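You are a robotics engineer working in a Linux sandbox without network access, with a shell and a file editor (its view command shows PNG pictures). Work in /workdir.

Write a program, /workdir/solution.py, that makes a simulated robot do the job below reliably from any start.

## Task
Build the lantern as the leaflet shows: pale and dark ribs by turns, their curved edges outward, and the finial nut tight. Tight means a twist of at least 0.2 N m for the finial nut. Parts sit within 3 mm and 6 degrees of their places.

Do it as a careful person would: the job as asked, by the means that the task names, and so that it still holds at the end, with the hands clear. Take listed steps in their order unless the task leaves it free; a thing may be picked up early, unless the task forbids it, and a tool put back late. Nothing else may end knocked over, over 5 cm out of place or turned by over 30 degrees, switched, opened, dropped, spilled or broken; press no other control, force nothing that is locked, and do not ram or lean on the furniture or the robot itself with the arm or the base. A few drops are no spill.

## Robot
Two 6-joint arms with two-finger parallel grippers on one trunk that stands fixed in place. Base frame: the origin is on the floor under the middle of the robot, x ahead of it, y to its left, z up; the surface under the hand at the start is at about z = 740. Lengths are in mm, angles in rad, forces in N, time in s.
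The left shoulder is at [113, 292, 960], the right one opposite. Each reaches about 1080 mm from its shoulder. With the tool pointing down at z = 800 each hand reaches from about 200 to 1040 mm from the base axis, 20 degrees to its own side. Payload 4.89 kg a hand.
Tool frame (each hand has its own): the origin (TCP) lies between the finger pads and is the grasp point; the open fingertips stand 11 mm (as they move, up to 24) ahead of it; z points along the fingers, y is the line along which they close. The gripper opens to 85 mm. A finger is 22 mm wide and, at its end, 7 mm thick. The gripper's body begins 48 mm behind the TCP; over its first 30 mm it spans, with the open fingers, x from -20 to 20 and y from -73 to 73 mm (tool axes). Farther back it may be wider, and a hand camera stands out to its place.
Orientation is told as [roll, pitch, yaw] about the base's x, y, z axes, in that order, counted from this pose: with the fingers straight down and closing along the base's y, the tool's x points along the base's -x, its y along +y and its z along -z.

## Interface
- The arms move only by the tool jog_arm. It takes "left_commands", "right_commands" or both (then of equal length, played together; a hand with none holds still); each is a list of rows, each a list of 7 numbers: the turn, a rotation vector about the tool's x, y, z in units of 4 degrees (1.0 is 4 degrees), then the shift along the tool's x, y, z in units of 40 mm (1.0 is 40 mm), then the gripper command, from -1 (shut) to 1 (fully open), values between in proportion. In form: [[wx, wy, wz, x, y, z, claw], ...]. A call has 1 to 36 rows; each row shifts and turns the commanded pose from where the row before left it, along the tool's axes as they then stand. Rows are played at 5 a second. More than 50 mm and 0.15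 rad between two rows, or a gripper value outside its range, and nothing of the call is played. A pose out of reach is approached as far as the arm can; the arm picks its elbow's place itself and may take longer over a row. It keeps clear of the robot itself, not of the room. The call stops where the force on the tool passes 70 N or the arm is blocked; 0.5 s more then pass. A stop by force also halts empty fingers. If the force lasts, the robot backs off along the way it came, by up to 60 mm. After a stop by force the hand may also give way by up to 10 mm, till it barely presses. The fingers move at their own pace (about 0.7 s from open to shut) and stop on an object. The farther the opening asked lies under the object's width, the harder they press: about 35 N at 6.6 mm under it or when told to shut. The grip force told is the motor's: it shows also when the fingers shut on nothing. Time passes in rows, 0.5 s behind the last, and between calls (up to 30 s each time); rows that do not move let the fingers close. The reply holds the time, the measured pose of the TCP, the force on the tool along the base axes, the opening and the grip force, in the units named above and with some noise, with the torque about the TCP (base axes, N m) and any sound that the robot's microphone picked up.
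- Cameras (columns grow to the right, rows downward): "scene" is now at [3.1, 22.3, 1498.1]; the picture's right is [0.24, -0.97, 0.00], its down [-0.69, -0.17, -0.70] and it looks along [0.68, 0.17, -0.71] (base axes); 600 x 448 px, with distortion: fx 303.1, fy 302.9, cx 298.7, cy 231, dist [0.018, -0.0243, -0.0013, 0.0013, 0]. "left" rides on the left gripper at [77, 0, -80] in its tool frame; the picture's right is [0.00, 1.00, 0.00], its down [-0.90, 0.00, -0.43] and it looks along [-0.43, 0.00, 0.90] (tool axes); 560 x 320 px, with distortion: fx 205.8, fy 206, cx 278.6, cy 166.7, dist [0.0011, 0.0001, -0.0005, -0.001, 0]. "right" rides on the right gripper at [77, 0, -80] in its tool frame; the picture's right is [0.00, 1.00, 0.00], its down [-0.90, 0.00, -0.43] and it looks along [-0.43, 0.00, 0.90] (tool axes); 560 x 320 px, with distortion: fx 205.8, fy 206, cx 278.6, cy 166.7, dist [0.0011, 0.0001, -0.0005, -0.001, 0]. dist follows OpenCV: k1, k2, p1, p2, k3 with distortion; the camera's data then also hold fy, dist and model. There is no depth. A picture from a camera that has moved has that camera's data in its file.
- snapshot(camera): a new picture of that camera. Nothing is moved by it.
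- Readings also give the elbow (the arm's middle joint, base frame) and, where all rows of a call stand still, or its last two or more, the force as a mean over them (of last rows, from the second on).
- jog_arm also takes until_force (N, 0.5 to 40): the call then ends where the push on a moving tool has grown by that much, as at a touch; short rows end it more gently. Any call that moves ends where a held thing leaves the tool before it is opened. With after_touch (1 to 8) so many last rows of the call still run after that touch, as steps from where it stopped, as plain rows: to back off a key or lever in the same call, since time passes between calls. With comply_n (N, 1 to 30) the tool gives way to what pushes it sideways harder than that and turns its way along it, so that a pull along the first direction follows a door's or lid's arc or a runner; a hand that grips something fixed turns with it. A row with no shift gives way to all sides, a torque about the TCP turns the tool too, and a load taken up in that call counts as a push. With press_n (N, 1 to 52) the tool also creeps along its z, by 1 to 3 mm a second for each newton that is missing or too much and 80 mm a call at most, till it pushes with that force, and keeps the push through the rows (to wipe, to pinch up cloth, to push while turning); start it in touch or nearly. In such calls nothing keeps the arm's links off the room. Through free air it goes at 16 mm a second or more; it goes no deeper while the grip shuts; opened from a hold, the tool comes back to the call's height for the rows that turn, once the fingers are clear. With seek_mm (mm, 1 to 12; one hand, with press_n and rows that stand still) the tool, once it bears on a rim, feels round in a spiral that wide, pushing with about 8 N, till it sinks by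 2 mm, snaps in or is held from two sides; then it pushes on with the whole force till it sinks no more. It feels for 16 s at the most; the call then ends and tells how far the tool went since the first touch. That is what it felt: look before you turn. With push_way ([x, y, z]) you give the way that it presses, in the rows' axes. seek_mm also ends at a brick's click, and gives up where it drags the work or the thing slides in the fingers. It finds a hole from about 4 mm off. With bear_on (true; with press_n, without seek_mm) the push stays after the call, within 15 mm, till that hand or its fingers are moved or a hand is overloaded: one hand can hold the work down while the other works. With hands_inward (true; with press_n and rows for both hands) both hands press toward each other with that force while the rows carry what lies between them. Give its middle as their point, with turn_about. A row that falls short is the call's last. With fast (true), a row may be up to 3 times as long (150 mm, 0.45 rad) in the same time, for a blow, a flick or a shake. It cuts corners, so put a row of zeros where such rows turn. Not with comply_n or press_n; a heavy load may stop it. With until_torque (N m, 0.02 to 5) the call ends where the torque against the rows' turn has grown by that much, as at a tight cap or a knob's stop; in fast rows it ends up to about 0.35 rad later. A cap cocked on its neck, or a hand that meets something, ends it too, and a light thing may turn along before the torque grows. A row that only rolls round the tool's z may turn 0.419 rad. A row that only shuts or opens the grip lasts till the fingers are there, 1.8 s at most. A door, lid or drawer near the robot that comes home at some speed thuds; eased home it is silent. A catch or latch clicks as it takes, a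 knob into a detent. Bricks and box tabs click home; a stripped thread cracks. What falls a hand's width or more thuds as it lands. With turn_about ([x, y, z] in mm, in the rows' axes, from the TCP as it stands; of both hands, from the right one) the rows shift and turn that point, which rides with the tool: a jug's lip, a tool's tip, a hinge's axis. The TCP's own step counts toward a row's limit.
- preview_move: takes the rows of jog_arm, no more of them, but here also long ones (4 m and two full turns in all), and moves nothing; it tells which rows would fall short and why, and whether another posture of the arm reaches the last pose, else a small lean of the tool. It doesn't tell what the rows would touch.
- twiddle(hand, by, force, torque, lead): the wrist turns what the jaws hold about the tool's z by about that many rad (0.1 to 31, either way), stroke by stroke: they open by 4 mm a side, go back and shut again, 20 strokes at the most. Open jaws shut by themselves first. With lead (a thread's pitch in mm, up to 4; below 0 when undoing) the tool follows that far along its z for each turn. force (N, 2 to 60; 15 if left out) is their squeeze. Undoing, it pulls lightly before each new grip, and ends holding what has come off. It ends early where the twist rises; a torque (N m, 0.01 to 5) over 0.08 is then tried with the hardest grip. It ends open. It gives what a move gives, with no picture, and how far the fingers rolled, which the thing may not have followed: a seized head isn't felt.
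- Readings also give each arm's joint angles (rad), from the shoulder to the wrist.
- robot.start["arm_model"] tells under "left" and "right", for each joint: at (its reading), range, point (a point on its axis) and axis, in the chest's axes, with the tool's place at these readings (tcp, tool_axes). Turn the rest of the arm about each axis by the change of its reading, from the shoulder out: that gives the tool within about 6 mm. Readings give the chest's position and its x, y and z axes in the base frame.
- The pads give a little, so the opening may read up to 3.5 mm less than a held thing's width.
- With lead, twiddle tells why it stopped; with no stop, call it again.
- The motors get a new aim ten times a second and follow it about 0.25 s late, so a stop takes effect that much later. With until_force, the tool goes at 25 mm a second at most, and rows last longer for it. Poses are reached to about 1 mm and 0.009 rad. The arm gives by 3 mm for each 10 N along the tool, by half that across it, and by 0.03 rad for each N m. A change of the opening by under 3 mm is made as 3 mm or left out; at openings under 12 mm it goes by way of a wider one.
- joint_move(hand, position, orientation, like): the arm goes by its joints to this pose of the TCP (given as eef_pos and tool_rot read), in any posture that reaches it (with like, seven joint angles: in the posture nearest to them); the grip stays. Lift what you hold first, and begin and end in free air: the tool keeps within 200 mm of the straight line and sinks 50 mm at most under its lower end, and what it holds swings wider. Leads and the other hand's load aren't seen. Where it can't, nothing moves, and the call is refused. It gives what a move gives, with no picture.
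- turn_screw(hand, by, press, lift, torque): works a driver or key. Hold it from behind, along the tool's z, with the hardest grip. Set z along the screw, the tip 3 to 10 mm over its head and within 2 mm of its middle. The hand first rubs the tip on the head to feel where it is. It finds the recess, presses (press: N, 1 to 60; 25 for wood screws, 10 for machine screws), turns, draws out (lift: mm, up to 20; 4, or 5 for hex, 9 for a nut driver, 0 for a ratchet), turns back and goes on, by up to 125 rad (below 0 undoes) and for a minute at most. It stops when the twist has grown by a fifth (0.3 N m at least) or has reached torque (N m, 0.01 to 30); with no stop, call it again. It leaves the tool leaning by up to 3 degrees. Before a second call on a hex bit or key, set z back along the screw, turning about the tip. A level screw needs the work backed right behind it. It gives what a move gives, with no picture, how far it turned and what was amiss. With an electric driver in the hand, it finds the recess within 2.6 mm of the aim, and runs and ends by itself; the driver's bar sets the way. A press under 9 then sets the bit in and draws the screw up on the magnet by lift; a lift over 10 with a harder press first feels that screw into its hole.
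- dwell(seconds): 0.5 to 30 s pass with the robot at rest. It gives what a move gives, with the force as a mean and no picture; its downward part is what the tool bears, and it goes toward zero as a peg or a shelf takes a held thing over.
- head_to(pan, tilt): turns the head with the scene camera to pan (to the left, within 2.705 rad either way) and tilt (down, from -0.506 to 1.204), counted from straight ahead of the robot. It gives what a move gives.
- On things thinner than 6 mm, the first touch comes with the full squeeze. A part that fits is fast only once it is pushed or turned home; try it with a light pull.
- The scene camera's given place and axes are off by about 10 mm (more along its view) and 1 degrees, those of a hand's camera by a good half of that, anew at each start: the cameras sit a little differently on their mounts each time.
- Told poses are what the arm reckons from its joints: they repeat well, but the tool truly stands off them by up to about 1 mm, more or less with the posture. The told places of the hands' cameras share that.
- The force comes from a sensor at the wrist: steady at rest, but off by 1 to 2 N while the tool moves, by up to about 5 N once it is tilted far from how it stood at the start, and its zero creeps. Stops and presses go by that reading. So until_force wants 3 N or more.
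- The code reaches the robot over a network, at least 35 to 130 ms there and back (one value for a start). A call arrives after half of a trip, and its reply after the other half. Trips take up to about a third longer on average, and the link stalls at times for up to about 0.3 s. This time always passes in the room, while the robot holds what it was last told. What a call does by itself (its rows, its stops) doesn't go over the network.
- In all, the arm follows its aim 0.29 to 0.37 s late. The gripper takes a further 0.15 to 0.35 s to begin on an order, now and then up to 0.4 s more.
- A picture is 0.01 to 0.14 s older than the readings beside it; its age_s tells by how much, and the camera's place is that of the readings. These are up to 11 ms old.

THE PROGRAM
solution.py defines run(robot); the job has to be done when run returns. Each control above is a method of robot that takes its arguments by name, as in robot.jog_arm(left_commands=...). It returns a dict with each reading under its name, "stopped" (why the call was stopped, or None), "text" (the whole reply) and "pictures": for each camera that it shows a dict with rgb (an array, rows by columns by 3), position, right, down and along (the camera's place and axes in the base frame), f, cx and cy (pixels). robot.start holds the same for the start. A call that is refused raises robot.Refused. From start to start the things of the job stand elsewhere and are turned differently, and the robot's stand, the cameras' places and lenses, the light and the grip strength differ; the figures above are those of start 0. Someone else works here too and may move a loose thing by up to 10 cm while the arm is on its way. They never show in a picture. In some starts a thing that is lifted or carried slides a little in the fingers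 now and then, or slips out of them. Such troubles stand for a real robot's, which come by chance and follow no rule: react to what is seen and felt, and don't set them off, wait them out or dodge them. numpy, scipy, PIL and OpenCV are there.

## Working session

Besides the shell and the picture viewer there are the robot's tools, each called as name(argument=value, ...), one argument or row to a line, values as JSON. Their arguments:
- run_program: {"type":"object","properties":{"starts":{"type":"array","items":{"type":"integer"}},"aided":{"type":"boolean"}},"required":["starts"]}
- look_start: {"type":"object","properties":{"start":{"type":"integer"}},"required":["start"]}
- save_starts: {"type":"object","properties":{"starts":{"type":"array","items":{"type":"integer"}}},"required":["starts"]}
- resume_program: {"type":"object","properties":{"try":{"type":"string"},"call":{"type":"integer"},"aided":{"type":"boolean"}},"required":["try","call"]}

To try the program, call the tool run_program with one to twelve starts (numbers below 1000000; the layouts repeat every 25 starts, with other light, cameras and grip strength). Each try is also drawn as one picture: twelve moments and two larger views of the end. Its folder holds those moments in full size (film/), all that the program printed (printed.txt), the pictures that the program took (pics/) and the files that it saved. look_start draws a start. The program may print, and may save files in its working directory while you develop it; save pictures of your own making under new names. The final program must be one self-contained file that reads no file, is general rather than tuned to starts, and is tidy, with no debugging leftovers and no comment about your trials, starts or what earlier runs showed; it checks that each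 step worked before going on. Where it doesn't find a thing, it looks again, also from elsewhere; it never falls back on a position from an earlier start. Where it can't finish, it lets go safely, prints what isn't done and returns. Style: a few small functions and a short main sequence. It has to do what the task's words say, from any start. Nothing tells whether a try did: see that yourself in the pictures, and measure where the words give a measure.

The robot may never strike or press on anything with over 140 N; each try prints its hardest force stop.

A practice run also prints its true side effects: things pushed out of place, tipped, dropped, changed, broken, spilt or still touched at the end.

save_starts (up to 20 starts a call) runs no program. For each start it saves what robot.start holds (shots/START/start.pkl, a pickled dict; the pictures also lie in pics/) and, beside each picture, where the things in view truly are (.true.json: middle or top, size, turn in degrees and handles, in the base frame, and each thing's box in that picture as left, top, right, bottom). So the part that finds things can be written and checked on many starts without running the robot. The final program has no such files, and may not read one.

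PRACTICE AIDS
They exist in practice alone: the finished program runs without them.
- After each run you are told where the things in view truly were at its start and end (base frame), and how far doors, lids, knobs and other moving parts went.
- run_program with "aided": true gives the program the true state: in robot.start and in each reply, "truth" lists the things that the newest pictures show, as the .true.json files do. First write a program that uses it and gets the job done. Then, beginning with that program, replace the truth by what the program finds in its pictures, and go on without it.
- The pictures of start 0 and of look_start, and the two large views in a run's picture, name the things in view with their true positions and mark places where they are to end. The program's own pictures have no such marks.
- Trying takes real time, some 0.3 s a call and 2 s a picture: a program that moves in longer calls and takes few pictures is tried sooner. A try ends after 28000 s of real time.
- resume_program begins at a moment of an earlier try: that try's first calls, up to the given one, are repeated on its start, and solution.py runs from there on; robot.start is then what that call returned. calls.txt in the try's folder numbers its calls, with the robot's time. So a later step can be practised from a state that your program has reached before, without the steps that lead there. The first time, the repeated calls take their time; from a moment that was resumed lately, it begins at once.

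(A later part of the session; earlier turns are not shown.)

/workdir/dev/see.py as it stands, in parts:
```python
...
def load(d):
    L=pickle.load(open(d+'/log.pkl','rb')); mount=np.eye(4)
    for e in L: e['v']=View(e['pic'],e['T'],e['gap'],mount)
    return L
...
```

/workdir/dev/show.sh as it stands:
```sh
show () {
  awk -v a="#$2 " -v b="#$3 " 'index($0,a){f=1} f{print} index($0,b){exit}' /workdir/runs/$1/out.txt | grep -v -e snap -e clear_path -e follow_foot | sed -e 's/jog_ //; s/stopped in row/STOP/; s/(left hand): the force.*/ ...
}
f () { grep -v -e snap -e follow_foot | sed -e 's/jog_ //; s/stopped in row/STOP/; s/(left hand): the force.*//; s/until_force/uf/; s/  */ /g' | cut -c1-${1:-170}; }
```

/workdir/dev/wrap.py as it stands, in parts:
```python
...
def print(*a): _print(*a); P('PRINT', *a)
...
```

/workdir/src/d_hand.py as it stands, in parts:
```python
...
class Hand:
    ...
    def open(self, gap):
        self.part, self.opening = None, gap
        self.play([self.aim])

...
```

run_program(
  starts=[393,394,395,396,397,398,399,400,401,402,403,404],
)

```text
start 393: the program ran to its end; ended at 954 s after 340 calls; force stops 0; side effects: none; picture: runs/027_start393/film.png
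truly, at the start (base frame, mm): battery puck middle [812.0, 367.0, 758.0], turned 144.0 degrees; lamp ring middle [520.0, -2.0, 752.0], turned -175.0 degrees; tube shade middle [1090.0, 372.0, 795.0], turned -1.0 degrees; pale rib middle [879.0, 505.0, 813.0], turned 45.0 degrees; dark rib middle [549.0, 104.0, 813.0], turned -135.0 degrees; pale rib middle [584.0, 68.0, 813.0], turned -135.0 degrees; dark rib middle [915.0, 469.0, 813.0], turned 45.0 degrees; pale rib middle [985.0, 398.0, 813.0], turned 45.0 degrees; dark rib middle [514.0, 139.0, 813.0], turned -135.0 degrees; pale rib middle [620.0, 33.0, 813.0], turned -135.0 degrees; dark rib middle [950.0, 434.0, 813.0], turned 45.0 degrees; slotted crown middle [762.0, 59.0, 758.0], turned 111.0 degrees; lantern roof middle [882.0, 156.0, 756.0], turned -94.0 degrees; finial nut middle [595.0, 235.0, 762.0], turned 132.0 degrees; address label middle [525.0, -108.0, 815.0], turned -135.0 degrees; label feeder middle [559.0, -142.0, 777.0], turned -135.0 degrees
truly, at the end (base frame, mm): tube shade middle [727.0, 290.0, 825.0], turned 0.0 degrees; pale rib middle [729.0, 344.0, 823.0], turned 89.0 degrees; dark rib middle [690.0, 253.0, 823.0], turned -136.0 degrees; pale rib middle [728.0, 237.0, 823.0], turned -91.0 degrees; dark rib middle [766.0, 253.0, 823.0], turned -46.0 degrees; pale rib middle [782.0, 290.0, 823.0], turned -1.0 degrees; dark rib middle [691.0, 329.0, 823.0], turned 134.0 degrees; pale rib middle [675.0, 291.0, 823.0], turned 179.0 degrees; dark rib middle [767.0, 328.0, 823.0], turned 45.0 degrees; slotted crown middle [729.0, 291.0, 886.0], turned 134.0 degrees; lantern roof middle [729.0, 291.0, 907.0], turned -63.0 degrees; finial nut middle [729.0, 291.0, 930.0], turned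 118.0 degrees; lantern foot middle [729.0, 291.0, 840.0], turned -136.0 degrees; lantern kit board middle [753.0, 265.0, 753.0], turned -135.0 degrees; address label middle [525.0, -108.0, 815.0], turned -135.0 degrees; label feeder middle [559.0, -142.0, 777.0], turned -135.0 degrees
The roof: the fingers didn't shut on it.
The lantern is built and its nut is tight.
t 953.6 calls 340

start 394: the program ran to its end; ended at 868 s after 337 calls; force stops 0; side effects: none; picture: runs/027_start394/film.png
truly, at the start (base frame, mm): battery puck middle [881.0, 356.0, 758.0], turned 145.0 degrees; lamp ring middle [628.0, 233.0, 756.0], turned 106.0 degrees; tube shade middle [891.0, 171.0, 794.0], turned -148.0 degrees; pale rib middle [879.0, 505.0, 813.0], turned 45.0 degrees; dark rib middle [549.0, 104.0, 813.0], turned -135.0 degrees; pale rib middle [584.0, 68.0, 813.0], turned -135.0 degrees; dark rib middle [915.0, 469.0, 813.0], turned 45.0 degrees; pale rib middle [985.0, 398.0, 813.0], turned 45.0 degrees; dark rib middle [514.0, 139.0, 813.0], turned -135.0 degrees; pale rib middle [620.0, 33.0, 813.0], turned -135.0 degrees; dark rib middle [950.0, 434.0, 813.0], turned 45.0 degrees; slotted crown middle [741.0, 69.0, 760.0], turned -49.0 degrees; lantern roof middle [988.0, 326.0, 761.0], turned -147.0 degrees; finial nut middle [534.0, 226.0, 762.0], turned -19.0 degrees; address label middle [525.0, -108.0, 815.0], turned -135.0 degrees; label feeder middle [559.0, -142.0, 777.0], turned -135.0 degrees
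truly, at the end (base frame, mm): tube shade middle [727.0, 291.0, 825.0], turned -120.0 degrees; pale rib middle [728.0, 344.0, 823.0], turned 89.0 degrees; dark rib middle [689.0, 253.0, 823.0], turned -136.0 degrees; pale rib middle [727.0, 237.0, 823.0], turned -91.0 degrees; dark rib middle [765.0, 252.0, 823.0], turned -46.0 degrees; pale rib middle [781.0, 290.0, 823.0], turned -1.0 degrees; dark rib middle [690.0, 329.0, 823.0], turned 134.0 degrees; pale rib middle [674.0, 291.0, 823.0], turned 179.0 degrees; dark rib middle [766.0, 328.0, 823.0], turned 44.0 degrees; slotted crown middle [728.0, 291.0, 886.0], turned -46.0 degrees; lantern roof middle [727.0, 291.0, 907.0], turned -92.0 degrees; finial nut middle [728.0, 291.0, 930.0], turned -22.0 degrees; lantern foot middle [728.0, 291.0, 840.0], turned -136.0 degrees; lantern kit board middle [753.0, 265.0, 753.0], turned -135.0 degrees; address label middle [525.0, -108.0, 815.0], turned -135.0 degrees; label feeder middle [559.0, -142.0, 777.0], turned -135.0 degrees
The lantern is built and its nut is tight.
t 867.8 calls 337

start 395: the program ran to its end; ended at 848 s after 323 calls; force stops 0; side effects: none; picture: runs/027_start395/film.png
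truly, at the start (base frame, mm): battery puck middle [827.0, 525.0, 758.0], turned -98.0 degrees; lamp ring middle [531.0, 253.0, 753.0], turned 5.0 degrees; tube shade middle [922.0, 332.0, 799.0], turned -52.0 degrees; pale rib middle [879.0, 505.0, 813.0], turned 45.0 degrees; dark rib middle [549.0, 104.0, 813.0], turned -135.0 degrees; pale rib middle [584.0, 68.0, 813.0], turned -135.0 degrees; dark rib middle [915.0, 469.0, 813.0], turned 45.0 degrees; pale rib middle [985.0, 398.0, 813.0], turned 45.0 degrees; dark rib middle [514.0, 139.0, 813.0], turned -135.0 degrees; pale rib middle [620.0, 33.0, 813.0], turned -135.0 degrees; dark rib middle [950.0, 434.0, 813.0], turned 45.0 degrees; slotted crown middle [706.0, -9.0, 758.0], turned 49.0 degrees; lantern roof middle [975.0, 273.0, 758.0], turned 137.0 degrees; finial nut middle [583.0, 165.0, 762.0], turned -135.0 degrees; address label middle [525.0, -108.0, 815.0], turned -135.0 degrees; label feeder middle [559.0, -142.0, 777.0], turned -135.0 degrees
truly, at the end (base frame, mm): tube shade middle [727.0, 290.0, 825.0], turned -51.0 degrees; pale rib middle [728.0, 344.0, 823.0], turned 89.0 degrees; dark rib middle [690.0, 253.0, 823.0], turned -135.0 degrees; pale rib middle [727.0, 237.0, 823.0], turned -91.0 degrees; dark rib middle [765.0, 252.0, 823.0], turned -45.0 degrees; pale rib middle [781.0, 290.0, 823.0], turned 0.0 degrees; dark rib middle [690.0, 329.0, 823.0], turned 135.0 degrees; pale rib middle [674.0, 291.0, 823.0], turned 179.0 degrees; dark rib middle [766.0, 328.0, 823.0], turned 44.0 degrees; slotted crown middle [728.0, 290.0, 886.0], turned 90.0 degrees; lantern roof middle [728.0, 291.0, 907.0], turned 78.0 degrees; finial nut middle [728.0, 290.0, 930.0], turned -141.0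 degrees; lantern foot middle [728.0, 290.0, 840.0], turned -135.0 degrees; lantern kit board middle [753.0, 265.0, 753.0], turned -135.0 degrees; address label middle [525.0, -108.0, 815.0], turned -135.0 degrees; label feeder middle [559.0, -142.0, 777.0], turned -135.0 degrees
The roof: it slipped out of the fingers.
The lantern is built and its nut is tight.
t 847.9 calls 323

start 396: the program ran to its end; ended at 810 s after 298 calls; force stops 0; side effects: none; picture: runs/027_start396/film.png
truly, at the start (base frame, mm): battery puck middle [892.0, 595.0, 758.0], turned -63.0 degrees; lamp ring middle [443.0, 157.0, 755.0], turned 107.0 degrees; tube shade middle [1017.0, 247.0, 789.0], turned -56.0 degrees; pale rib middle [879.0, 505.0, 813.0], turned 45.0 degrees; dark rib middle [549.0, 104.0, 813.0], turned -135.0 degrees; pale rib middle [584.0, 68.0, 813.0], turned -135.0 degrees; dark rib middle [915.0, 469.0, 813.0], turned 45.0 degrees; pale rib middle [985.0, 398.0, 813.0], turned 45.0 degrees; dark rib middle [514.0, 139.0, 813.0], turned -135.0 degrees; pale rib middle [620.0, 33.0, 813.0], turned -135.0 degrees; dark rib middle [950.0, 434.0, 813.0], turned 45.0 degrees; slotted crown middle [709.0, 133.0, 760.0], turned -135.0 degrees; lantern roof middle [819.0, 222.0, 761.0], turned 143.0 degrees; finial nut middle [613.0, 265.0, 762.0], turned 24.0 degrees; address label middle [525.0, -108.0, 815.0], turned -135.0 degrees; label feeder middle [559.0, -142.0, 777.0], turned -135.0 degrees
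truly, at the end (base frame, mm): tube shade middle [727.0, 289.0, 825.0], turned -59.0 degrees; pale rib middle [728.0, 343.0, 823.0], turned 90.0 degrees; dark rib middle [691.0, 252.0, 823.0], turned -135.0 degrees; pale rib middle [728.0, 236.0, 823.0], turned -90.0 degrees; dark rib middle [766.0, 252.0, 823.0], turned -45.0 degrees; pale rib middle [782.0, 290.0, 823.0], turned 0.0 degrees; dark rib middle [691.0, 328.0, 823.0], turned 135.0 degrees; pale rib middle [675.0, 290.0, 823.0], turned 180.0 degrees; dark rib middle [766.0, 327.0, 823.0], turned 45.0 degrees; slotted crown middle [728.0, 290.0, 886.0], turned -135.0 degrees; lantern roof middle [728.0, 290.0, 907.0], turned 49.0 degrees; finial nut middle [728.0, 290.0, 930.0], turned 48.0 degrees; lantern foot middle [728.0, 290.0, 840.0], turned -135.0 degrees; lantern kit board middle [753.0, 265.0, 753.0], turned -135.0 degrees; address label middle [525.0, -108.0, 815.0], turned -135.0 degrees; label feeder middle [559.0, -142.0, 777.0], turned -135.0 degrees
The lantern is built and its nut is tight.
t 810.3 calls 298

start 397: the program ran to its end; ended at 832 s after 313 calls; force stops 0; side effects: none; picture: runs/027_start397/film.png
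truly, at the start (base frame, mm): battery puck middle [887.0, 426.0, 758.0], turned -49.0 degrees; lamp ring middle [635.0, 297.0, 756.0], turned 81.0 degrees; tube shade middle [846.0, 257.0, 799.0], turned 172.0 degrees; pale rib middle [879.0, 575.0, 813.0], turned 45.0 degrees; dark rib middle [549.0, 174.0, 813.0], turned -135.0 degrees; pale rib middle [584.0, 139.0, 813.0], turned -135.0 degrees; dark rib middle [915.0, 540.0, 813.0], turned 45.0 degrees; pale rib middle [985.0, 469.0, 813.0], turned 45.0 degrees; dark rib middle [514.0, 210.0, 813.0], turned -135.0 degrees; pale rib middle [620.0, 104.0, 813.0], turned -135.0 degrees; dark rib middle [950.0, 505.0, 813.0], turned 45.0 degrees; slotted crown middle [691.0, 182.0, 760.0], turned 48.0 degrees; lantern roof middle [1038.0, 399.0, 757.0], turned 29.0 degrees; finial nut middle [552.0, 244.0, 762.0], turned -113.0 degrees; address label middle [525.0, -37.0, 815.0], turned -135.0 degrees; label feeder middle [559.0, -71.0, 777.0], turned -135.0 degrees
truly, at the end (base frame, mm): tube shade middle [727.0, 361.0, 825.0], turned -176.0 degrees; pale rib middle [729.0, 415.0, 823.0], turned 90.0 degrees; dark rib middle [691.0, 324.0, 823.0], turned -136.0 degrees; pale rib middle [729.0, 308.0, 823.0], turned -90.0 degrees; dark rib middle [766.0, 323.0, 823.0], turned -45.0 degrees; dark rib middle [691.0, 400.0, 823.0], turned 134.0 degrees; pale rib middle [675.0, 362.0, 823.0], turned 180.0 degrees; slotted crown middle [729.0, 361.0, 886.0], turned 90.0 degrees; lantern roof middle [728.0, 361.0, 907.0], turned 31.0 degrees; finial nut middle [729.0, 361.0, 930.0], turned -125.0 degrees; lantern foot middle [729.0, 361.0, 840.0], turned -135.0 degrees; lantern kit board middle [753.0, 336.0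, 753.0], turned -135.0 degrees
The lantern is built and its nut is tight.
t 832.3 calls 313

start 398: the program ran to its end; ended at 2147 s after 519 calls; force stops 1, the hardest at 104 N; side effects: none; picture: runs/027_start398/film.png
truly, at the start (base frame, mm): battery puck middle [827.0, 436.0, 758.0], turned -64.0 degrees; lamp ring middle [487.0, 252.0, 756.0], turned 56.0 degrees; tube shade middle [880.0, 293.0, 799.0], turned -12.0 degrees; pale rib middle [879.0, 575.0, 813.0], turned 45.0 degrees; dark rib middle [549.0, 174.0, 813.0], turned -135.0 degrees; pale rib middle [584.0, 139.0, 813.0], turned -135.0 degrees; dark rib middle [915.0, 540.0, 813.0], turned 45.0 degrees; pale rib middle [985.0, 469.0, 813.0], turned 45.0 degrees; dark rib middle [514.0, 210.0, 813.0], turned -135.0 degrees; pale rib middle [620.0, 104.0, 813.0], turned -135.0 degrees; dark rib middle [950.0, 505.0, 813.0], turned 45.0 degrees; slotted crown middle [783.0, 150.0, 758.0], turned 174.0 degrees; lantern roof middle [1034.0, 423.0, 761.0], turned -54.0 degrees; finial nut middle [614.0, 284.0, 762.0], turned -75.0 degrees; address label middle [525.0, -37.0, 815.0], turned -135.0 degrees; label feeder middle [559.0, -71.0, 777.0], turned -135.0 degrees
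truly, at the end (base frame, mm): tube shade middle [652.0, 225.0, 825.0], turned -3.0 degrees; pale rib middle [625.0, 272.0, 823.0], turned 118.0 degrees; dark rib middle [635.0, 174.0, 823.0], turned -107.0 degrees; pale rib middle [675.0, 178.0, 823.0], turned -62.0 degrees; dark rib middle [701.0, 209.0, 823.0], turned -17.0 degrees; dark rib middle [599.0, 240.0, 823.0], turned 163.0 degrees; pale rib middle [603.0, 200.0, 823.0], turned -152.0 degrees; slotted crown middle [650.0, 225.0, 886.0], turned -107.0 degrees; lantern roof middle [650.0, 225.0, 907.0], turned -14.0 degrees; finial nut middle [650.0, 225.0, 930.0], turned 140.0 degrees; dice pack middle [1103.0, 552.0, 749.0], turned -131.0 degrees; badge tin middle [1160.0, 495.0, 748.0], turned -145.0 degrees; lead plug middle [1202.0, 688.0, 747.0], turned -135.0 degrees
The nut: it doesn't draw tight.
The nut: it doesn't draw tight.
The nut: it slipped out of the fingers.
The nut: it slipped out of the fingers.
The nut: the left hand was held up.
The nut: it slipped out of the fingers.
The nut: there is no way to grip it.
The nut: there is no way to grip it.
The nut: there is no way to grip it.
The nut: there is no way to grip it.
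The nut: there is no way to grip it.
The nut: there is no way to grip it.
The nut: there is no way to grip it.
The nut: there is no way to grip it.
The nut: there is no way to grip it.
Stopped: the nut doesn't get to its place. Not mounted: nut.
t 2147.4 calls 519

start 399: the program ran to its end; ended at 831 s after 321 calls; force stops 0; side effects: none; picture: runs/027_start399/film.png
truly, at the start (base frame, mm): battery puck middle [851.0, 371.0, 758.0], turned 86.0 degrees; lamp ring middle [565.0, 262.0, 756.0], turned -121.0 degrees; tube shade middle [948.0, 335.0, 799.0], turned 124.0 degrees; pale rib middle [879.0, 505.0, 813.0], turned 45.0 degrees; dark rib middle [549.0, 104.0, 813.0], turned -135.0 degrees; pale rib middle [584.0, 68.0, 813.0], turned -135.0 degrees; dark rib middle [915.0, 469.0, 813.0], turned 45.0 degrees; pale rib middle [985.0, 398.0, 813.0], turned 45.0 degrees; dark rib middle [514.0, 139.0, 813.0], turned -135.0 degrees; pale rib middle [620.0, 33.0, 813.0], turned -135.0 degrees; dark rib middle [950.0, 434.0, 813.0], turned 45.0 degrees; slotted crown middle [768.0, 78.0, 760.0], turned -52.0 degrees; lantern roof middle [1063.0, 390.0, 761.0], turned 22.0 degrees; finial nut middle [575.0, 172.0, 762.0], turned -151.0 degrees; address label middle [525.0, -108.0, 815.0], turned -135.0 degrees; label feeder middle [559.0, -142.0, 777.0], turned -135.0 degrees
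truly, at the end (base frame, mm): tube shade middle [727.0, 290.0, 825.0], turned 119.0 degrees; pale rib middle [729.0, 343.0, 823.0], turned 90.0 degrees; dark rib middle [691.0, 252.0, 823.0], turned -135.0 degrees; pale rib middle [729.0, 236.0, 823.0], turned -90.0 degrees; dark rib middle [766.0, 252.0, 823.0], turned -45.0 degrees; dark rib middle [691.0, 328.0, 823.0], turned 135.0 degrees; pale rib middle [675.0, 290.0, 823.0], turned -180.0 degrees; dark rib middle [766.0, 328.0, 823.0], turned 45.0 degrees; slotted crown middle [729.0, 290.0, 886.0], turned 0.0 degrees; lantern roof middle [729.0, 290.0, 907.0], turned 10.0 degrees; finial nut middle [729.0, 290.0, 930.0], turned -170.0 degrees; lantern foot middle [729.0, 290.0, 840.0], turned -135.0 degrees; lantern kit board middle [753.0, 265.0, 753.0], turned -135.0 degrees; address label middle [525.0, -108.0, 815.0], turned -135.0 degrees; label feeder middle [559.0, -142.0, 777.0], turned -135.0 degrees
The shade: it isn't where it was seen.
The lantern is built and its nut is tight.
t 830.6 calls 321

start 400: the program ran to its end; ended at 872 s after 343 calls; force stops 0; side effects: none; picture: runs/027_start400/film.png
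truly, at the start (base frame, mm): battery puck middle [802.0, 482.0, 758.0], turned 50.0 degrees; lamp ring middle [581.0, 283.0, 756.0], turned -13.0 degrees; tube shade middle [960.0, 216.0, 789.0], turned 27.0 degrees; pale rib middle [879.0, 505.0, 813.0], turned 45.0 degrees; dark rib middle [549.0, 104.0, 813.0], turned -135.0 degrees; pale rib middle [584.0, 68.0, 813.0], turned -135.0 degrees; dark rib middle [915.0, 469.0, 813.0], turned 45.0 degrees; pale rib middle [985.0, 398.0, 813.0], turned 45.0 degrees; dark rib middle [514.0, 139.0, 813.0], turned -135.0 degrees; pale rib middle [620.0, 33.0, 813.0], turned -135.0 degrees; dark rib middle [950.0, 434.0, 813.0], turned 45.0 degrees; slotted crown middle [709.0, 133.0, 760.0], turned -135.0 degrees; lantern roof middle [874.0, 166.0, 758.0], turned 84.0 degrees; finial nut middle [616.0, 227.0, 762.0], turned -40.0 degrees; address label middle [525.0, -108.0, 815.0], turned -135.0 degrees; label feeder middle [559.0, -142.0, 777.0], turned -135.0 degrees
truly, at the end (base frame, mm): tube shade middle [727.0, 290.0, 825.0], turned 35.0 degrees; pale rib middle [728.0, 344.0, 823.0], turned 90.0 degrees; dark rib middle [690.0, 252.0, 823.0], turned -135.0 degrees; pale rib middle [728.0, 237.0, 823.0], turned -90.0 degrees; dark rib middle [766.0, 252.0, 823.0], turned -45.0 degrees; pale rib middle [782.0, 290.0, 823.0], turned 0.0 degrees; dark rib middle [690.0, 328.0, 823.0], turned 135.0 degrees; pale rib middle [675.0, 290.0, 823.0], turned -180.0 degrees; slotted crown middle [728.0, 290.0, 886.0], turned -135.0 degrees; lantern roof middle [728.0, 290.0, 907.0], turned 117.0 degrees; finial nut middle [728.0, 290.0, 930.0], turned -116.0 degrees; lantern foot middle [728.0, 290.0, 840.0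], turned -135.0 degrees; lantern kit board middle [753.0, 265.0, 753.0], turned -135.0 degrees; address label middle [525.0, -108.0, 815.0], turned -135.0 degrees; label feeder middle [559.0, -142.0, 777.0], turned -135.0 degrees
The ring: the fingers didn't shut on it.
The roof: it slipped out of the fingers.
The lantern is built and its nut is tight.
t 871.8 calls 343

start 401: the program ran to its end; ended at 1026 s after 400 calls; force stops 0; side effects: none; picture: runs/027_start401/film.png
truly, at the start (base frame, mm): battery puck middle [850.0, 434.0, 758.0], turned 33.0 degrees; lamp ring middle [631.0, 222.0, 756.0], turned 99.0 degrees; tube shade middle [957.0, 310.0, 799.0], turned 108.0 degrees; pale rib middle [879.0, 505.0, 813.0], turned 45.0 degrees; dark rib middle [549.0, 104.0, 813.0], turned -135.0 degrees; pale rib middle [584.0, 68.0, 813.0], turned -135.0 degrees; dark rib middle [915.0, 469.0, 813.0], turned 45.0 degrees; pale rib middle [985.0, 398.0, 813.0], turned 45.0 degrees; dark rib middle [514.0, 139.0, 813.0], turned -135.0 degrees; pale rib middle [620.0, 33.0, 813.0], turned -135.0 degrees; dark rib middle [950.0, 434.0, 813.0], turned 45.0 degrees; slotted crown middle [760.0, 76.0, 760.0], turned 116.0 degrees; lantern roof middle [889.0, 221.0, 761.0], turned -95.0 degrees; finial nut middle [483.0, 212.0, 754.0], turned -33.0 degrees; address label middle [525.0, -108.0, 815.0], turned -135.0 degrees; label feeder middle [559.0, -142.0, 777.0], turned -135.0 degrees
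truly, at the end (base frame, mm): tube shade middle [728.0, 290.0, 825.0], turned 107.0 degrees; pale rib middle [781.0, 293.0, 823.0], turned 3.0 degrees; dark rib middle [692.0, 251.0, 823.0], turned -132.0 degrees; pale rib middle [725.0, 344.0, 823.0], turned 93.0 degrees; dark rib middle [767.0, 254.0, 823.0], turned -43.0 degrees; pale rib middle [730.0, 237.0, 823.0], turned -87.0 degrees; dark rib middle [688.0, 327.0, 823.0], turned 137.0 degrees; pale rib middle [674.0, 288.0, 823.0], turned -178.0 degrees; slotted crown middle [728.0, 291.0, 886.0], turned 138.0 degrees; lantern roof middle [728.0, 291.0, 907.0], turned -100.0 degrees; finial nut middle [728.0, 290.0, 930.0], turned -89.0 degrees; lantern foot middle [728.0, 290.0, 840.0], turned -132.0 degrees; lantern kit board middle [753.0, 265.0, 753.0], turned -135.0 degrees; address label middle [525.0, -108.0, 815.0], turned -135.0 degrees; label feeder middle [559.0, -142.0, 777.0], turned -135.0 degrees
The pale rib: it slipped out of the fingers.
The nut: it isn't where it was seen.
The lantern is built and its nut is tight.
t 1026.3 calls 400

start 402: the program ran to its end; ended at 873 s after 319 calls; force stops 0; side effects: none; picture: runs/027_start402/film.png
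truly, at the start (base frame, mm): battery puck middle [826.0, 383.0, 758.0], turned 94.0 degrees; lamp ring middle [438.0, 103.0, 756.0], turned -138.0 degrees; tube shade middle [1050.0, 264.0, 769.0], turned 47.0 degrees; pale rib middle [879.0, 505.0, 813.0], turned 45.0 degrees; dark rib middle [549.0, 104.0, 813.0], turned -135.0 degrees; pale rib middle [584.0, 68.0, 813.0], turned -135.0 degrees; dark rib middle [915.0, 469.0, 813.0], turned 45.0 degrees; pale rib middle [985.0, 398.0, 813.0], turned 45.0 degrees; dark rib middle [514.0, 139.0, 813.0], turned -135.0 degrees; pale rib middle [620.0, 33.0, 813.0], turned -135.0 degrees; dark rib middle [950.0, 434.0, 813.0], turned 45.0 degrees; slotted crown middle [823.0, 133.0, 760.0], turned -144.0 degrees; lantern roof middle [917.0, 221.0, 759.0], turned -59.0 degrees; finial nut middle [592.0, 288.0, 762.0], turned 39.0 degrees; address label middle [525.0, -108.0, 815.0], turned -135.0 degrees; label feeder middle [559.0, -142.0, 777.0], turned -135.0 degrees
truly, at the end (base frame, mm): tube shade middle [728.0, 288.0, 825.0], turned 144.0 degrees; pale rib middle [728.0, 342.0, 823.0], turned 90.0 degrees; dark rib middle [691.0, 251.0, 823.0], turned -134.0 degrees; pale rib middle [729.0, 235.0, 823.0], turned -89.0 degrees; dark rib middle [767.0, 251.0, 823.0], turned -45.0 degrees; pale rib middle [782.0, 289.0, 823.0], turned 0.0 degrees; dark rib middle [691.0, 327.0, 823.0], turned 135.0 degrees; pale rib middle [675.0, 289.0, 823.0], turned -180.0 degrees; dark rib middle [766.0, 327.0, 823.0], turned 46.0 degrees; slotted crown middle [729.0, 289.0, 886.0], turned -89.0 degrees; lantern roof middle [729.0, 289.0, 907.0], turned -10.0 degrees; finial nut middle [729.0, 289.0, 930.0], turned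 45.0 degrees; lantern foot middle [729.0, 289.0, 840.0], turned -135.0 degrees; lantern kit board middle [753.0, 265.0, 753.0], turned -135.0 degrees; address label middle [525.0, -108.0, 815.0], turned -135.0 degrees; label feeder middle [559.0, -142.0, 777.0], turned -135.0 degrees
The lantern is built and its nut is tight.
t 873.1 calls 319

start 403: the program ran to its end; ended at 856 s after 338 calls; force stops 0; side effects: none; picture: runs/027_start403/film.png
truly, at the start (base frame, mm): battery puck middle [894.0, 368.0, 758.0], turned 136.0 degrees; lamp ring middle [620.0, 151.0, 756.0], turned 148.0 degrees; tube shade middle [935.0, 303.0, 799.0], turned -140.0 degrees; pale rib middle [879.0, 505.0, 813.0], turned 45.0 degrees; dark rib middle [549.0, 104.0, 813.0], turned -135.0 degrees; pale rib middle [584.0, 68.0, 813.0], turned -135.0 degrees; dark rib middle [915.0, 469.0, 813.0], turned 45.0 degrees; pale rib middle [985.0, 398.0, 813.0], turned 45.0 degrees; dark rib middle [514.0, 139.0, 813.0], turned -135.0 degrees; pale rib middle [620.0, 33.0, 813.0], turned -135.0 degrees; dark rib middle [950.0, 434.0, 813.0], turned 45.0 degrees; slotted crown middle [752.0, 80.0, 760.0], turned 117.0 degrees; lantern roof middle [919.0, 179.0, 751.0], turned -108.0 degrees; finial nut middle [540.0, 271.0, 752.0], turned 169.0 degrees; address label middle [525.0, -108.0, 815.0], turned -135.0 degrees; label feeder middle [559.0, -142.0, 777.0], turned -135.0 degrees
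truly, at the end (base frame, mm): tube shade middle [728.0, 291.0, 825.0], turned -115.0 degrees; pale rib middle [729.0, 343.0, 823.0], turned 89.0 degrees; dark rib middle [690.0, 252.0, 823.0], turned -136.0 degrees; pale rib middle [728.0, 236.0, 823.0], turned -90.0 degrees; dark rib middle [766.0, 252.0, 823.0], turned -45.0 degrees; dark rib middle [691.0, 328.0, 823.0], turned 135.0 degrees; pale rib middle [675.0, 290.0, 823.0], turned 180.0 degrees; dark rib middle [767.0, 327.0, 823.0], turned 45.0 degrees; slotted crown middle [728.0, 289.0, 886.0], turned 135.0 degrees; lantern roof middle [728.0, 290.0, 907.0], turned -111.0 degrees; finial nut middle [728.0, 290.0, 930.0], turned -152.0 degrees; lantern foot middle [728.0, 290.0, 840.0], turned -135.0 degrees; lantern kit board middle [753.0, 265.0, 753.0], turned -135.0 degrees; address label middle [525.0, -108.0, 815.0], turned -135.0 degrees; label feeder middle [559.0, -142.0, 777.0], turned -135.0 degrees
The dark rib: it slipped out of the fingers.
The lantern is built and its nut is tight.
t 856.2 calls 338

start 404: the program ran to its end; ended at 953 s after 355 calls; force stops 0; side effects: none; picture: runs/027_start404/film.png
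truly, at the start (base frame, mm): battery puck middle [863.0, 423.0, 758.0], turned 130.0 degrees; lamp ring middle [612.0, 338.0, 752.0], turned 178.0 degrees; tube shade middle [931.0, 349.0, 799.0], turned -21.0 degrees; pale rib middle [879.0, 505.0, 813.0], turned 45.0 degrees; dark rib middle [549.0, 104.0, 813.0], turned -135.0 degrees; pale rib middle [584.0, 68.0, 813.0], turned -135.0 degrees; dark rib middle [915.0, 469.0, 813.0], turned 45.0 degrees; pale rib middle [985.0, 398.0, 813.0], turned 45.0 degrees; dark rib middle [514.0, 139.0, 813.0], turned -135.0 degrees; pale rib middle [620.0, 33.0, 813.0], turned -135.0 degrees; dark rib middle [950.0, 434.0, 813.0], turned 45.0 degrees; slotted crown middle [771.0, 42.0, 757.0], turned -56.0 degrees; lantern roof middle [893.0, 178.0, 757.0], turned 57.0 degrees; finial nut middle [525.0, 220.0, 762.0], turned 104.0 degrees; address label middle [525.0, -108.0, 815.0], turned -135.0 degrees; label feeder middle [559.0, -142.0, 777.0], turned -135.0 degrees
truly, at the end (base frame, mm): tube shade middle [728.0, 288.0, 825.0], turned -34.0 degrees; pale rib middle [730.0, 343.0, 823.0], turned 90.0 degrees; dark rib middle [691.0, 252.0, 823.0], turned -135.0 degrees; pale rib middle [729.0, 236.0, 823.0], turned -91.0 degrees; dark rib middle [767.0, 251.0, 823.0], turned -45.0 degrees; pale rib middle [783.0, 289.0, 823.0], turned 0.0 degrees; dark rib middle [692.0, 328.0, 823.0], turned 135.0 degrees; pale rib middle [676.0, 290.0, 823.0], turned 180.0 degrees; slotted crown middle [729.0, 290.0, 886.0], turned 0.0 degrees; lantern roof middle [729.0, 290.0, 907.0], turned 92.0 degrees; finial nut middle [729.0, 290.0, 930.0], turned 88.0 degrees; lantern foot middle [729.0, 290.0, 840.0], turned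 -135.0 degrees; lantern kit board middle [753.0, 265.0, 753.0], turned -135.0 degrees; address label middle [525.0, -108.0, 815.0], turned -135.0 degrees; label feeder middle [559.0, -142.0, 777.0], turned -135.0 degrees
The roof: the fingers didn't shut on it.
The lantern is built and its nut is tight.
t 952.9 calls 355
```

```bash
cd /workdir && . dev/show.sh && n=$(grep -n "^mount nut" runs/027_start398/out.txt | cut -d: -f1); tail -n +$n runs/027_start398/out.txt | grep -v -e clear_path | f 230 | head -110
```

```text
mount nut
find nut
 #276 t=564 l 9 [603.8 288.2 928.3] F [0.3 0. 1.1] gap 72.5 
 #278 t=567 l 11 [499.9 250.9 892.3] F [ 0. -0.4 2.3] gap 72.5 
 recognise (0.0s) nut 0.71 [615.6 282.7 749.1] tilt 0.0 x -19 
 plan_seating (0.3s) lean 0 width 27 open 47 at [615.6 282.7 779. ] tilt 180.0 x 176
take nut
 #280 t=570 l 11 [615.1 281.5 839.2] F [-0.3 0. -0.3] gap 47.7 
 #281 t=571 l 1 [615.2 281.5 839.3] F [-0.3 0.1 -0.1] gap 47.7 
 shift_of (0.0s) nut 0.5 edges 0.65 
 #283 t=574 l 8 {'uf': 8} [615.2 281.5 779.1] F [-0.9 0.6 0.6] gap 47.7 
 #284 t=576 l 1 [615.1 281.4 779. ] F [-0.7 0. 0.3] gap 26.6 
 #285 t=579 l 4 {'uf': 20} [615.6 281.7 823.9] F [-0.1 -0.3 -1.3] gap 26.6 
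put
 #286 t=582 l 16 [727.3 359.5 985.5] F [ 0. 0.1 -0.4] gap 26.6 
 look_in_hand (0.0s) [725.7 358.9 957.2] tilt 0.4 x 0 
lower
 #288 t=585 l 7 {'uf': 6} [729.3 360. 961.6] F [ 0.4 -0.1 -0.2] gap 26.6 
 #289 t=586 l 1 [730.6 360.3 961.1] F [ 0.3 -0.3 -0.6] gap 26.6 
 #290 t=587 l 3 {'uf': 6} [729.9 360.7 954.2] F [-0.4 0.1 1.5] gap 26.6 STOP 3 
tighten
 #291 t=653 twid l 0 {'by': 31} [728. 360. 951.4] F [-0.2 0.2 -1. ] gap 40.7 fingers rolled: 18.5|strokes: 7
 #292 t=716 twid l 0 {'by': 31} [728.8 360.4 947.9] F [ 0.2 -0.4 0.4] gap 40.7 fingers rolled: 15.708|strokes: 6
 #293 t=781 twid l 0 {'by': 31} [728.8 360.3 946.7] F [-0.5 -0.5 -0.8] gap 41.1 fingers rolled: 11.432|strokes: 6
 #294 t=844 twid l 0 {'by': 31} [728.5 360.3 945.6] F [-0.4 -0.6 -0.2] gap 40.7 fingers rolled: 13.614|strokes: 5
 #295 t=916 twid l 0 {'by': 31} [727.3 359. 942.2] F [-0.4 0. 0.2] gap 40.7 fingers rolled: 15.882|strokes: 6
 #296 t=986 twid l 0 {'by': 31} [729. 361.2 939.8] F [-0.1 0.3 -0.7] gap 40.7 fingers rolled: 11.746|strokes: 6
PRINT The nut: it doesn't draw tight.
recover nut
 #297 t=987 l 1 [729. 361.2 939.8] F [-0.3 0.3 -0.6] gap 40.7 
 #298 t=990 l 5 {'uf': 15} [ 729.2 361.2 1000.1] F [-0.9 0.1 -0.5] gap 40.7 
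find nut
 #299 t=992 l 4 [ 719.8 368.6 1097.7] F [ 0.3 0.4 -0.1] gap 40.7 
 #301 t=995 l 10 [ 613.4 390.5 1061.7] F [ 1.3 -1. 2.2] gap 40.7 
 recognise (0.1s) nut 0.68 [729.3 360.8 917.7] tilt 0.1 x -123 
 #303 t=998 l 11 [ 676.6 329.7 1094.5] F [0. 0.5 1. ] gap 40.7 
 #305 t=1002 l 16 [ 735.7 349.9 1095.4] F [-2.1 0. -0.2] gap 40.7 
 recognise (0.1s) nut 0.73 [729.2 361. 917.9] tilt 0.0 x -150 
 look_closer (0.4s) nut [729.2 361. 917.9] tilt 0.0 x -150 
 plan_seating (0.0s) None
 plan_seating (0.5s) lean 0 width 27 open 47 at [729.2 360.9 947.8] tilt 180.0 x 30
 plan_regrip (3.6s) lean 0 width 27 open 47 at [729.2 360.9 947.8] tilt 180.0 x -180
take nut
 #307 t=1010 l 20 [ 729.9 361.4 1007.9] F [-1. -0.1 0. ] gap 40.7 
 #308 t=1012 l 1 [ 729.9 361.3 1007.9] F [-1.1 0.2 0. ] gap 47.7 
 shift_of (0.0s) nut 0.5 edges 0.64 
 #310 t=1015 l 8 {'uf': 8} [729.7 360.9 947.6] F [-0.6 0.2 0.4] gap 47.7 
 #311 t=1016 l 1 [729.7 361. 947.6] F [-0.9 0.3 -0.1] gap 26.6 
unscrew
 #312 t=1092 twid l 0 {'by': -31} [728.9 360.8 948.2] F [-0.6 0.5 -0.7] gap 40.3 fingers rolled: -7.261|strokes: 8
 #313 t=1156 twid l 0 {'by': -31} [729.1 361.1 950.3] F [-0.9 0. 0.5] gap 40.7 fingers rolled: -13.282|strokes: 6
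 #314 t=1220 twid l 0 {'by': -31} [728.8 361.3 951.9] F [-1. 0.3 -0.6] gap 40.7 fingers rolled: -12.566|strokes: 5
 #315 t=1285 twid l 0 {'by': -31} [728.8 361.3 954.5] F [ 0.3 0. -0.7] gap 40.7 fingers rolled: -12.566|strokes: 5
 #316 t=1286 l 1 [728.8 361.3 954.5] F [ 0.3 -0.1 -0.9] gap 26.3 
 #317 t=1289 l 4 {'uf': 20} [728.7 361.2 999.7] F [-0.5 0.4 -1.2] gap 26.3 
put
 #318 t=1295 l 30 [622.8 219.2 806.8] F [-0.3 0.2 -0.8] gap 26.3 
 look_in_hand (0.0s) [622.3 219.1 777.6] tilt 0.2 x -135 
lower
 #320 t=1297 l 6 {'uf': 6} [622.3 218.9 783.9] F [-0.2 -0.2 -0.7] gap 26.3 
 #321 t=1298 l 1 [622.3 219. 783.8] F [-0.1 -0.3 -0.8] gap 26.3 
 #322 t=1300 l 3 {'uf': 6} [623.1 219.3 779.1] F [-0.7 0.1 0.7] gap 26.3 STOP 3 
 #323 t=1300 l 1 [623.1 219.4 779. ] F [-0.5 0.2 0.7] gap 40.0 
 #324 t=1304 l 4 {'uf': 15} [622.9 219.5 839.5] F [-0.4 -0.5 -0.8] gap 40.0 
find nut
 #325 t=1305 l 4 [609.8 216.4 927.7] F [-0.6 0.3 0.3] gap 40.0 
 #327 t=1308 l 9 [503. 219.3 891.3] F [0.6 0. 2.1] gap 40.0 
 recognise (0.0s) nut 0.71 [623.9 219. 749.5] tilt 0.0 x -131 
 #329 t=1313 l 23 [564.8 321.4 890.8] F [ 1. -1.2 0.5] gap 40.0 
 #331 t=1316 l 11 [626. 230.9 927.7] F [ 0.1 0.3 -0.3] gap 40.0 
 recognise (0.1s) nut 0.75 [623.3 219. 750. ] tilt 0.0 x -132 
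 look_closer (0.5s) nut [623.3 219. 750. ] tilt 0.0 x 0 
 plan_seating (0.5s) lean 0 width 27 open 47 at [623.3 219. 779.9] tilt 180.0 x 180
take nut
 #333 t=1322 l 18 [622.5 218.7 839.4] F [-0.2 0.5 0.1] gap 40.0 
 #334 t=1323 l 1 [622.5 218.7 839.5] F [-0.5 0.9 0.1] gap 46.6 
 shift_of (0.0s) nut 0.0 edges 0.68 
 #336 t=1326 l 8 {'uf': 8} [623.1 218.8 779.3] F [-0.1 0.2 0.2] gap 46.6 
 #337 t=1328 l 1 [623. 218.8 779.3] F [-0.3 0.7 0.5] gap 26.6 
 #338 t=1330 l 4 {'uf': 20} [623. 218.7 824.6] F [-0.5 0.3 -2.4] gap 26.6 
put
 #339 t=1334 l 14 [728. 359.6 985.4] F [-0.3 0.5 -0.8] gap 26.6 
 look_in_hand (0.0s) [727.6 359.6 956.4] tilt 0.3 x -0 
lower
 #341 t=1336 l 6 {'uf': 6} [728.3 359.6 961.8] F [ 0.1 -0.2 -0.5] gap 26.6 
 #342 t=1337 l 1 [729.3 360. 961.7] F [ 0.1 -0.1 -0.3] gap 26.6 
 #343 t=1338 l 3 {'uf': 6} [729. 361.2 954.5] F [-2.1 3. 0.1] gap 26.6 STOP 3 
tighten
 #344 t=1403 twid l 0 {'by': 31} [728.7 361.2 949.5] F [-0.6 -0.3 -1. ] gap 41.1 fingers rolled: 18.151|strokes: 7
 #345 t=1466 twid l 0 {'by': 31} [728.1 360.5 946.3] F [-0.2 0. -1.3] gap 40.7 fingers rolled: 15.708|strokes: 6
 #346 t=1540 twid l 0 {'by': 31} [728.9 361.2 945.2] F [ 0.1 -0.3 -0.4] gap 40.3 fingers rolled: 10.42|strokes: 7
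 #347 t=1604 twid l 0 {'by': 31} [729. 360.9 942.6] F [-0.2 -0.5 -0.1] gap 40.7 fingers rolled: 14.835|strokes: 6
 #348 t=1669 twid l 0 {'by': 31} [727.9 360.3 940. ] F [-0.1 -0.4 0.2] gap 40.7 fingers rolled: 12.566|strokes: 6
 #349 t=1729 twid l 0 {'by': 31} [730.5 362.4 939.3] F [-1.1 0. -0.8] gap 39.6 fingers rolled: 10.472|strokes: 6
PRINT The nut: it doesn't draw tight.
recover nut
 #350 t=1730 l 1 [730.5 362.4 939.3] F [-1. 0. -0.6] gap 39.6 
 #351 t=1733 l 5 {'uf': 15} [729.2 363. 999.1] F [-0.2 -0.8 -1.2] gap 39.6 
find nut
 #352 t=1734 l 4 [ 738.3 367.6 1100.5] F [ 0.1 -0.2 -1.2] gap 39.6 
 #354 t=1737 l 11 [ 758.5 476.5 1064.7] F [ 0.5 -0.8 -1. ] gap 39.6 
 recognise (0.1s) nut 0.68 [728.6 360.1 918.2] tilt 0.0 x -135 
 #356 t=1740 l 9 [ 669. 462.9 1060.1] F [ 0.6 -0.6 -0.1] gap 39.6 
 #358 t=1743 l 11 [ 716.6 366.6 1096.6] F [-0.9 0.7 -0.2] gap 39.6 
 recognise (0.1s) nut 0.72 [728.6 360.1 918.2] tilt 0.0 x -135 
 look_closer (0.4s) nut [728.6 360.1 918.2] tilt 0.0 x -135 
 plan_seating (0.0s) None
 plan_seating (0.4s) lean 0 width 27 open 47 at [728.6 360.1 948.1] tilt 180.0 x 45
 plan_regrip (2.9s) lean 5 width 27 open 47 at [727.4 360.7 944.9] tilt 175.0 x 150
take nut
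```

```bash
cd /workdir && cat > dev/z2.py <<'E'
import pickle,glob,sys
for d in sorted(glob.glob('/workdir/runs/027_start398')):
    s,C,E=pickle.load(open(d+'/log.pkl','rb'))
    for i,(n,k,q) in enumerate(C):
        if n=='twiddle':
            print(i+1,k['by'],k['force'],q['t'],q['left_eef_pos'],q['left_moment'],'|',q['stopped'],'|',[l for l in q['text'].split('\n') if not l.startswith(('t:','left_','right_','chest','head','left joints','right joints'))][:3])
E
python3 dev/z2.py | cut -c1-520 | head -20
```

```text
291 31 15 652.8 [728.0, 360.0, 951.4] [-0.01, -0.01, 0.02] | None | ['fingers rolled: 18.5', 'strokes: 7']
292 31 15 715.7 [728.8, 360.4, 947.9] [0.08, 0.04, 0.02] | None | ['fingers rolled: 15.708', 'strokes: 6']
293 31 15 781.3 [728.8, 360.3, 946.7] [0.09, -0.06, 0.02] | None | ['fingers rolled: 11.432', 'strokes: 6']
294 31 40 843.7 [728.5, 360.3, 945.6] [0.11, -0.05, 0.03] | None | ['fingers rolled: 13.614', 'strokes: 5']
295 31 40 916.5 [727.3, 359.0, 942.2] [0.01, -0.06, 0.03] | None | ['fingers rolled: 15.882', 'strokes: 6']
296 31 40 986.4 [729.0, 361.2, 939.8] [-0.03, 0.0, 0.02] | None | ['fingers rolled: 11.746', 'strokes: 6']
312 -31 30 1092.3 [728.9, 360.8, 948.2] [-0.04, -0.07, 0.02] | None | ['fingers rolled: -7.261', 'strokes: 8']
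313 -31 30 1155.8 [729.1, 361.1, 950.3] [0.01, -0.11, 0.02] | None | ['fingers rolled: -13.282', 'strokes: 6']
314 -31 30 1220.2 [728.8, 361.3, 951.9] [-0.03, -0.12, 0.01] | None | ['fingers rolled: -12.566', 'strokes: 5']
315 -31 30 1284.6 [728.8, 361.3, 954.5] [0.02, 0.06, 0.03] | None | ['fingers rolled: -12.566', 'strokes: 5']
344 31 15 1403.1 [728.7, 361.2, 949.5] [0.07, -0.06, 0.03] | None | ['fingers rolled: 18.151', 'strokes: 7']
345 31 15 1466.1 [728.1, 360.5, 946.3] [0.01, 0.0, 0.02] | None | ['fingers rolled: 15.708', 'strokes: 6']
346 31 15 1539.7 [728.9, 361.2, 945.2] [0.06, 0.04, 0.03] | None | ['fingers rolled: 10.42', 'strokes: 7']
347 31 40 1604.5 [729.0, 360.9, 942.6] [0.09, 0.0, 0.03] | None | ['fingers rolled: 14.835', 'strokes: 6']
348 31 40 1668.9 [727.9, 360.3, 940.0] [0.06, 0.02, 0.03] | None | ['fingers rolled: 12.566', 'strokes: 6']
349 31 40 1728.8 [730.5, 362.4, 939.3] [0.0, -0.12, 0.03] | None | ['fingers rolled: 10.472', 'strokes: 6']
365 -31 30 1798.5 [727.5, 360.1, 945.1] [-0.04, 0.05, 0.03] | it turns too hard, or the strokes slip, at about 0.26 N m | ['fingers rolled: -4.73', 'strokes: 5', 'stopped: it turns too hard, or the strokes slip, at about 0.26 N m']
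388 -31 30 1879.5 [723.9, 357.9, 949.3] [0.0, 0.1, 0.03] | it turns too hard, or the strokes slip, at about 0.26 N m | ['fingers rolled: -2.426', 'strokes: 5', 'stopped: it turns too hard, or the strokes slip, at about 0.26 N m']
406 -31 30 1950.6 [726.9, 361.1, 943.2] [0.04, -0.01, 0.05] | it turns too hard, or the strokes slip, at about 0.28 N m | ['fingers rolled: -3.718', 'strokes: 5', 'stopped: it turns too hard, or the strokes slip, at about 0.28 N m']
```

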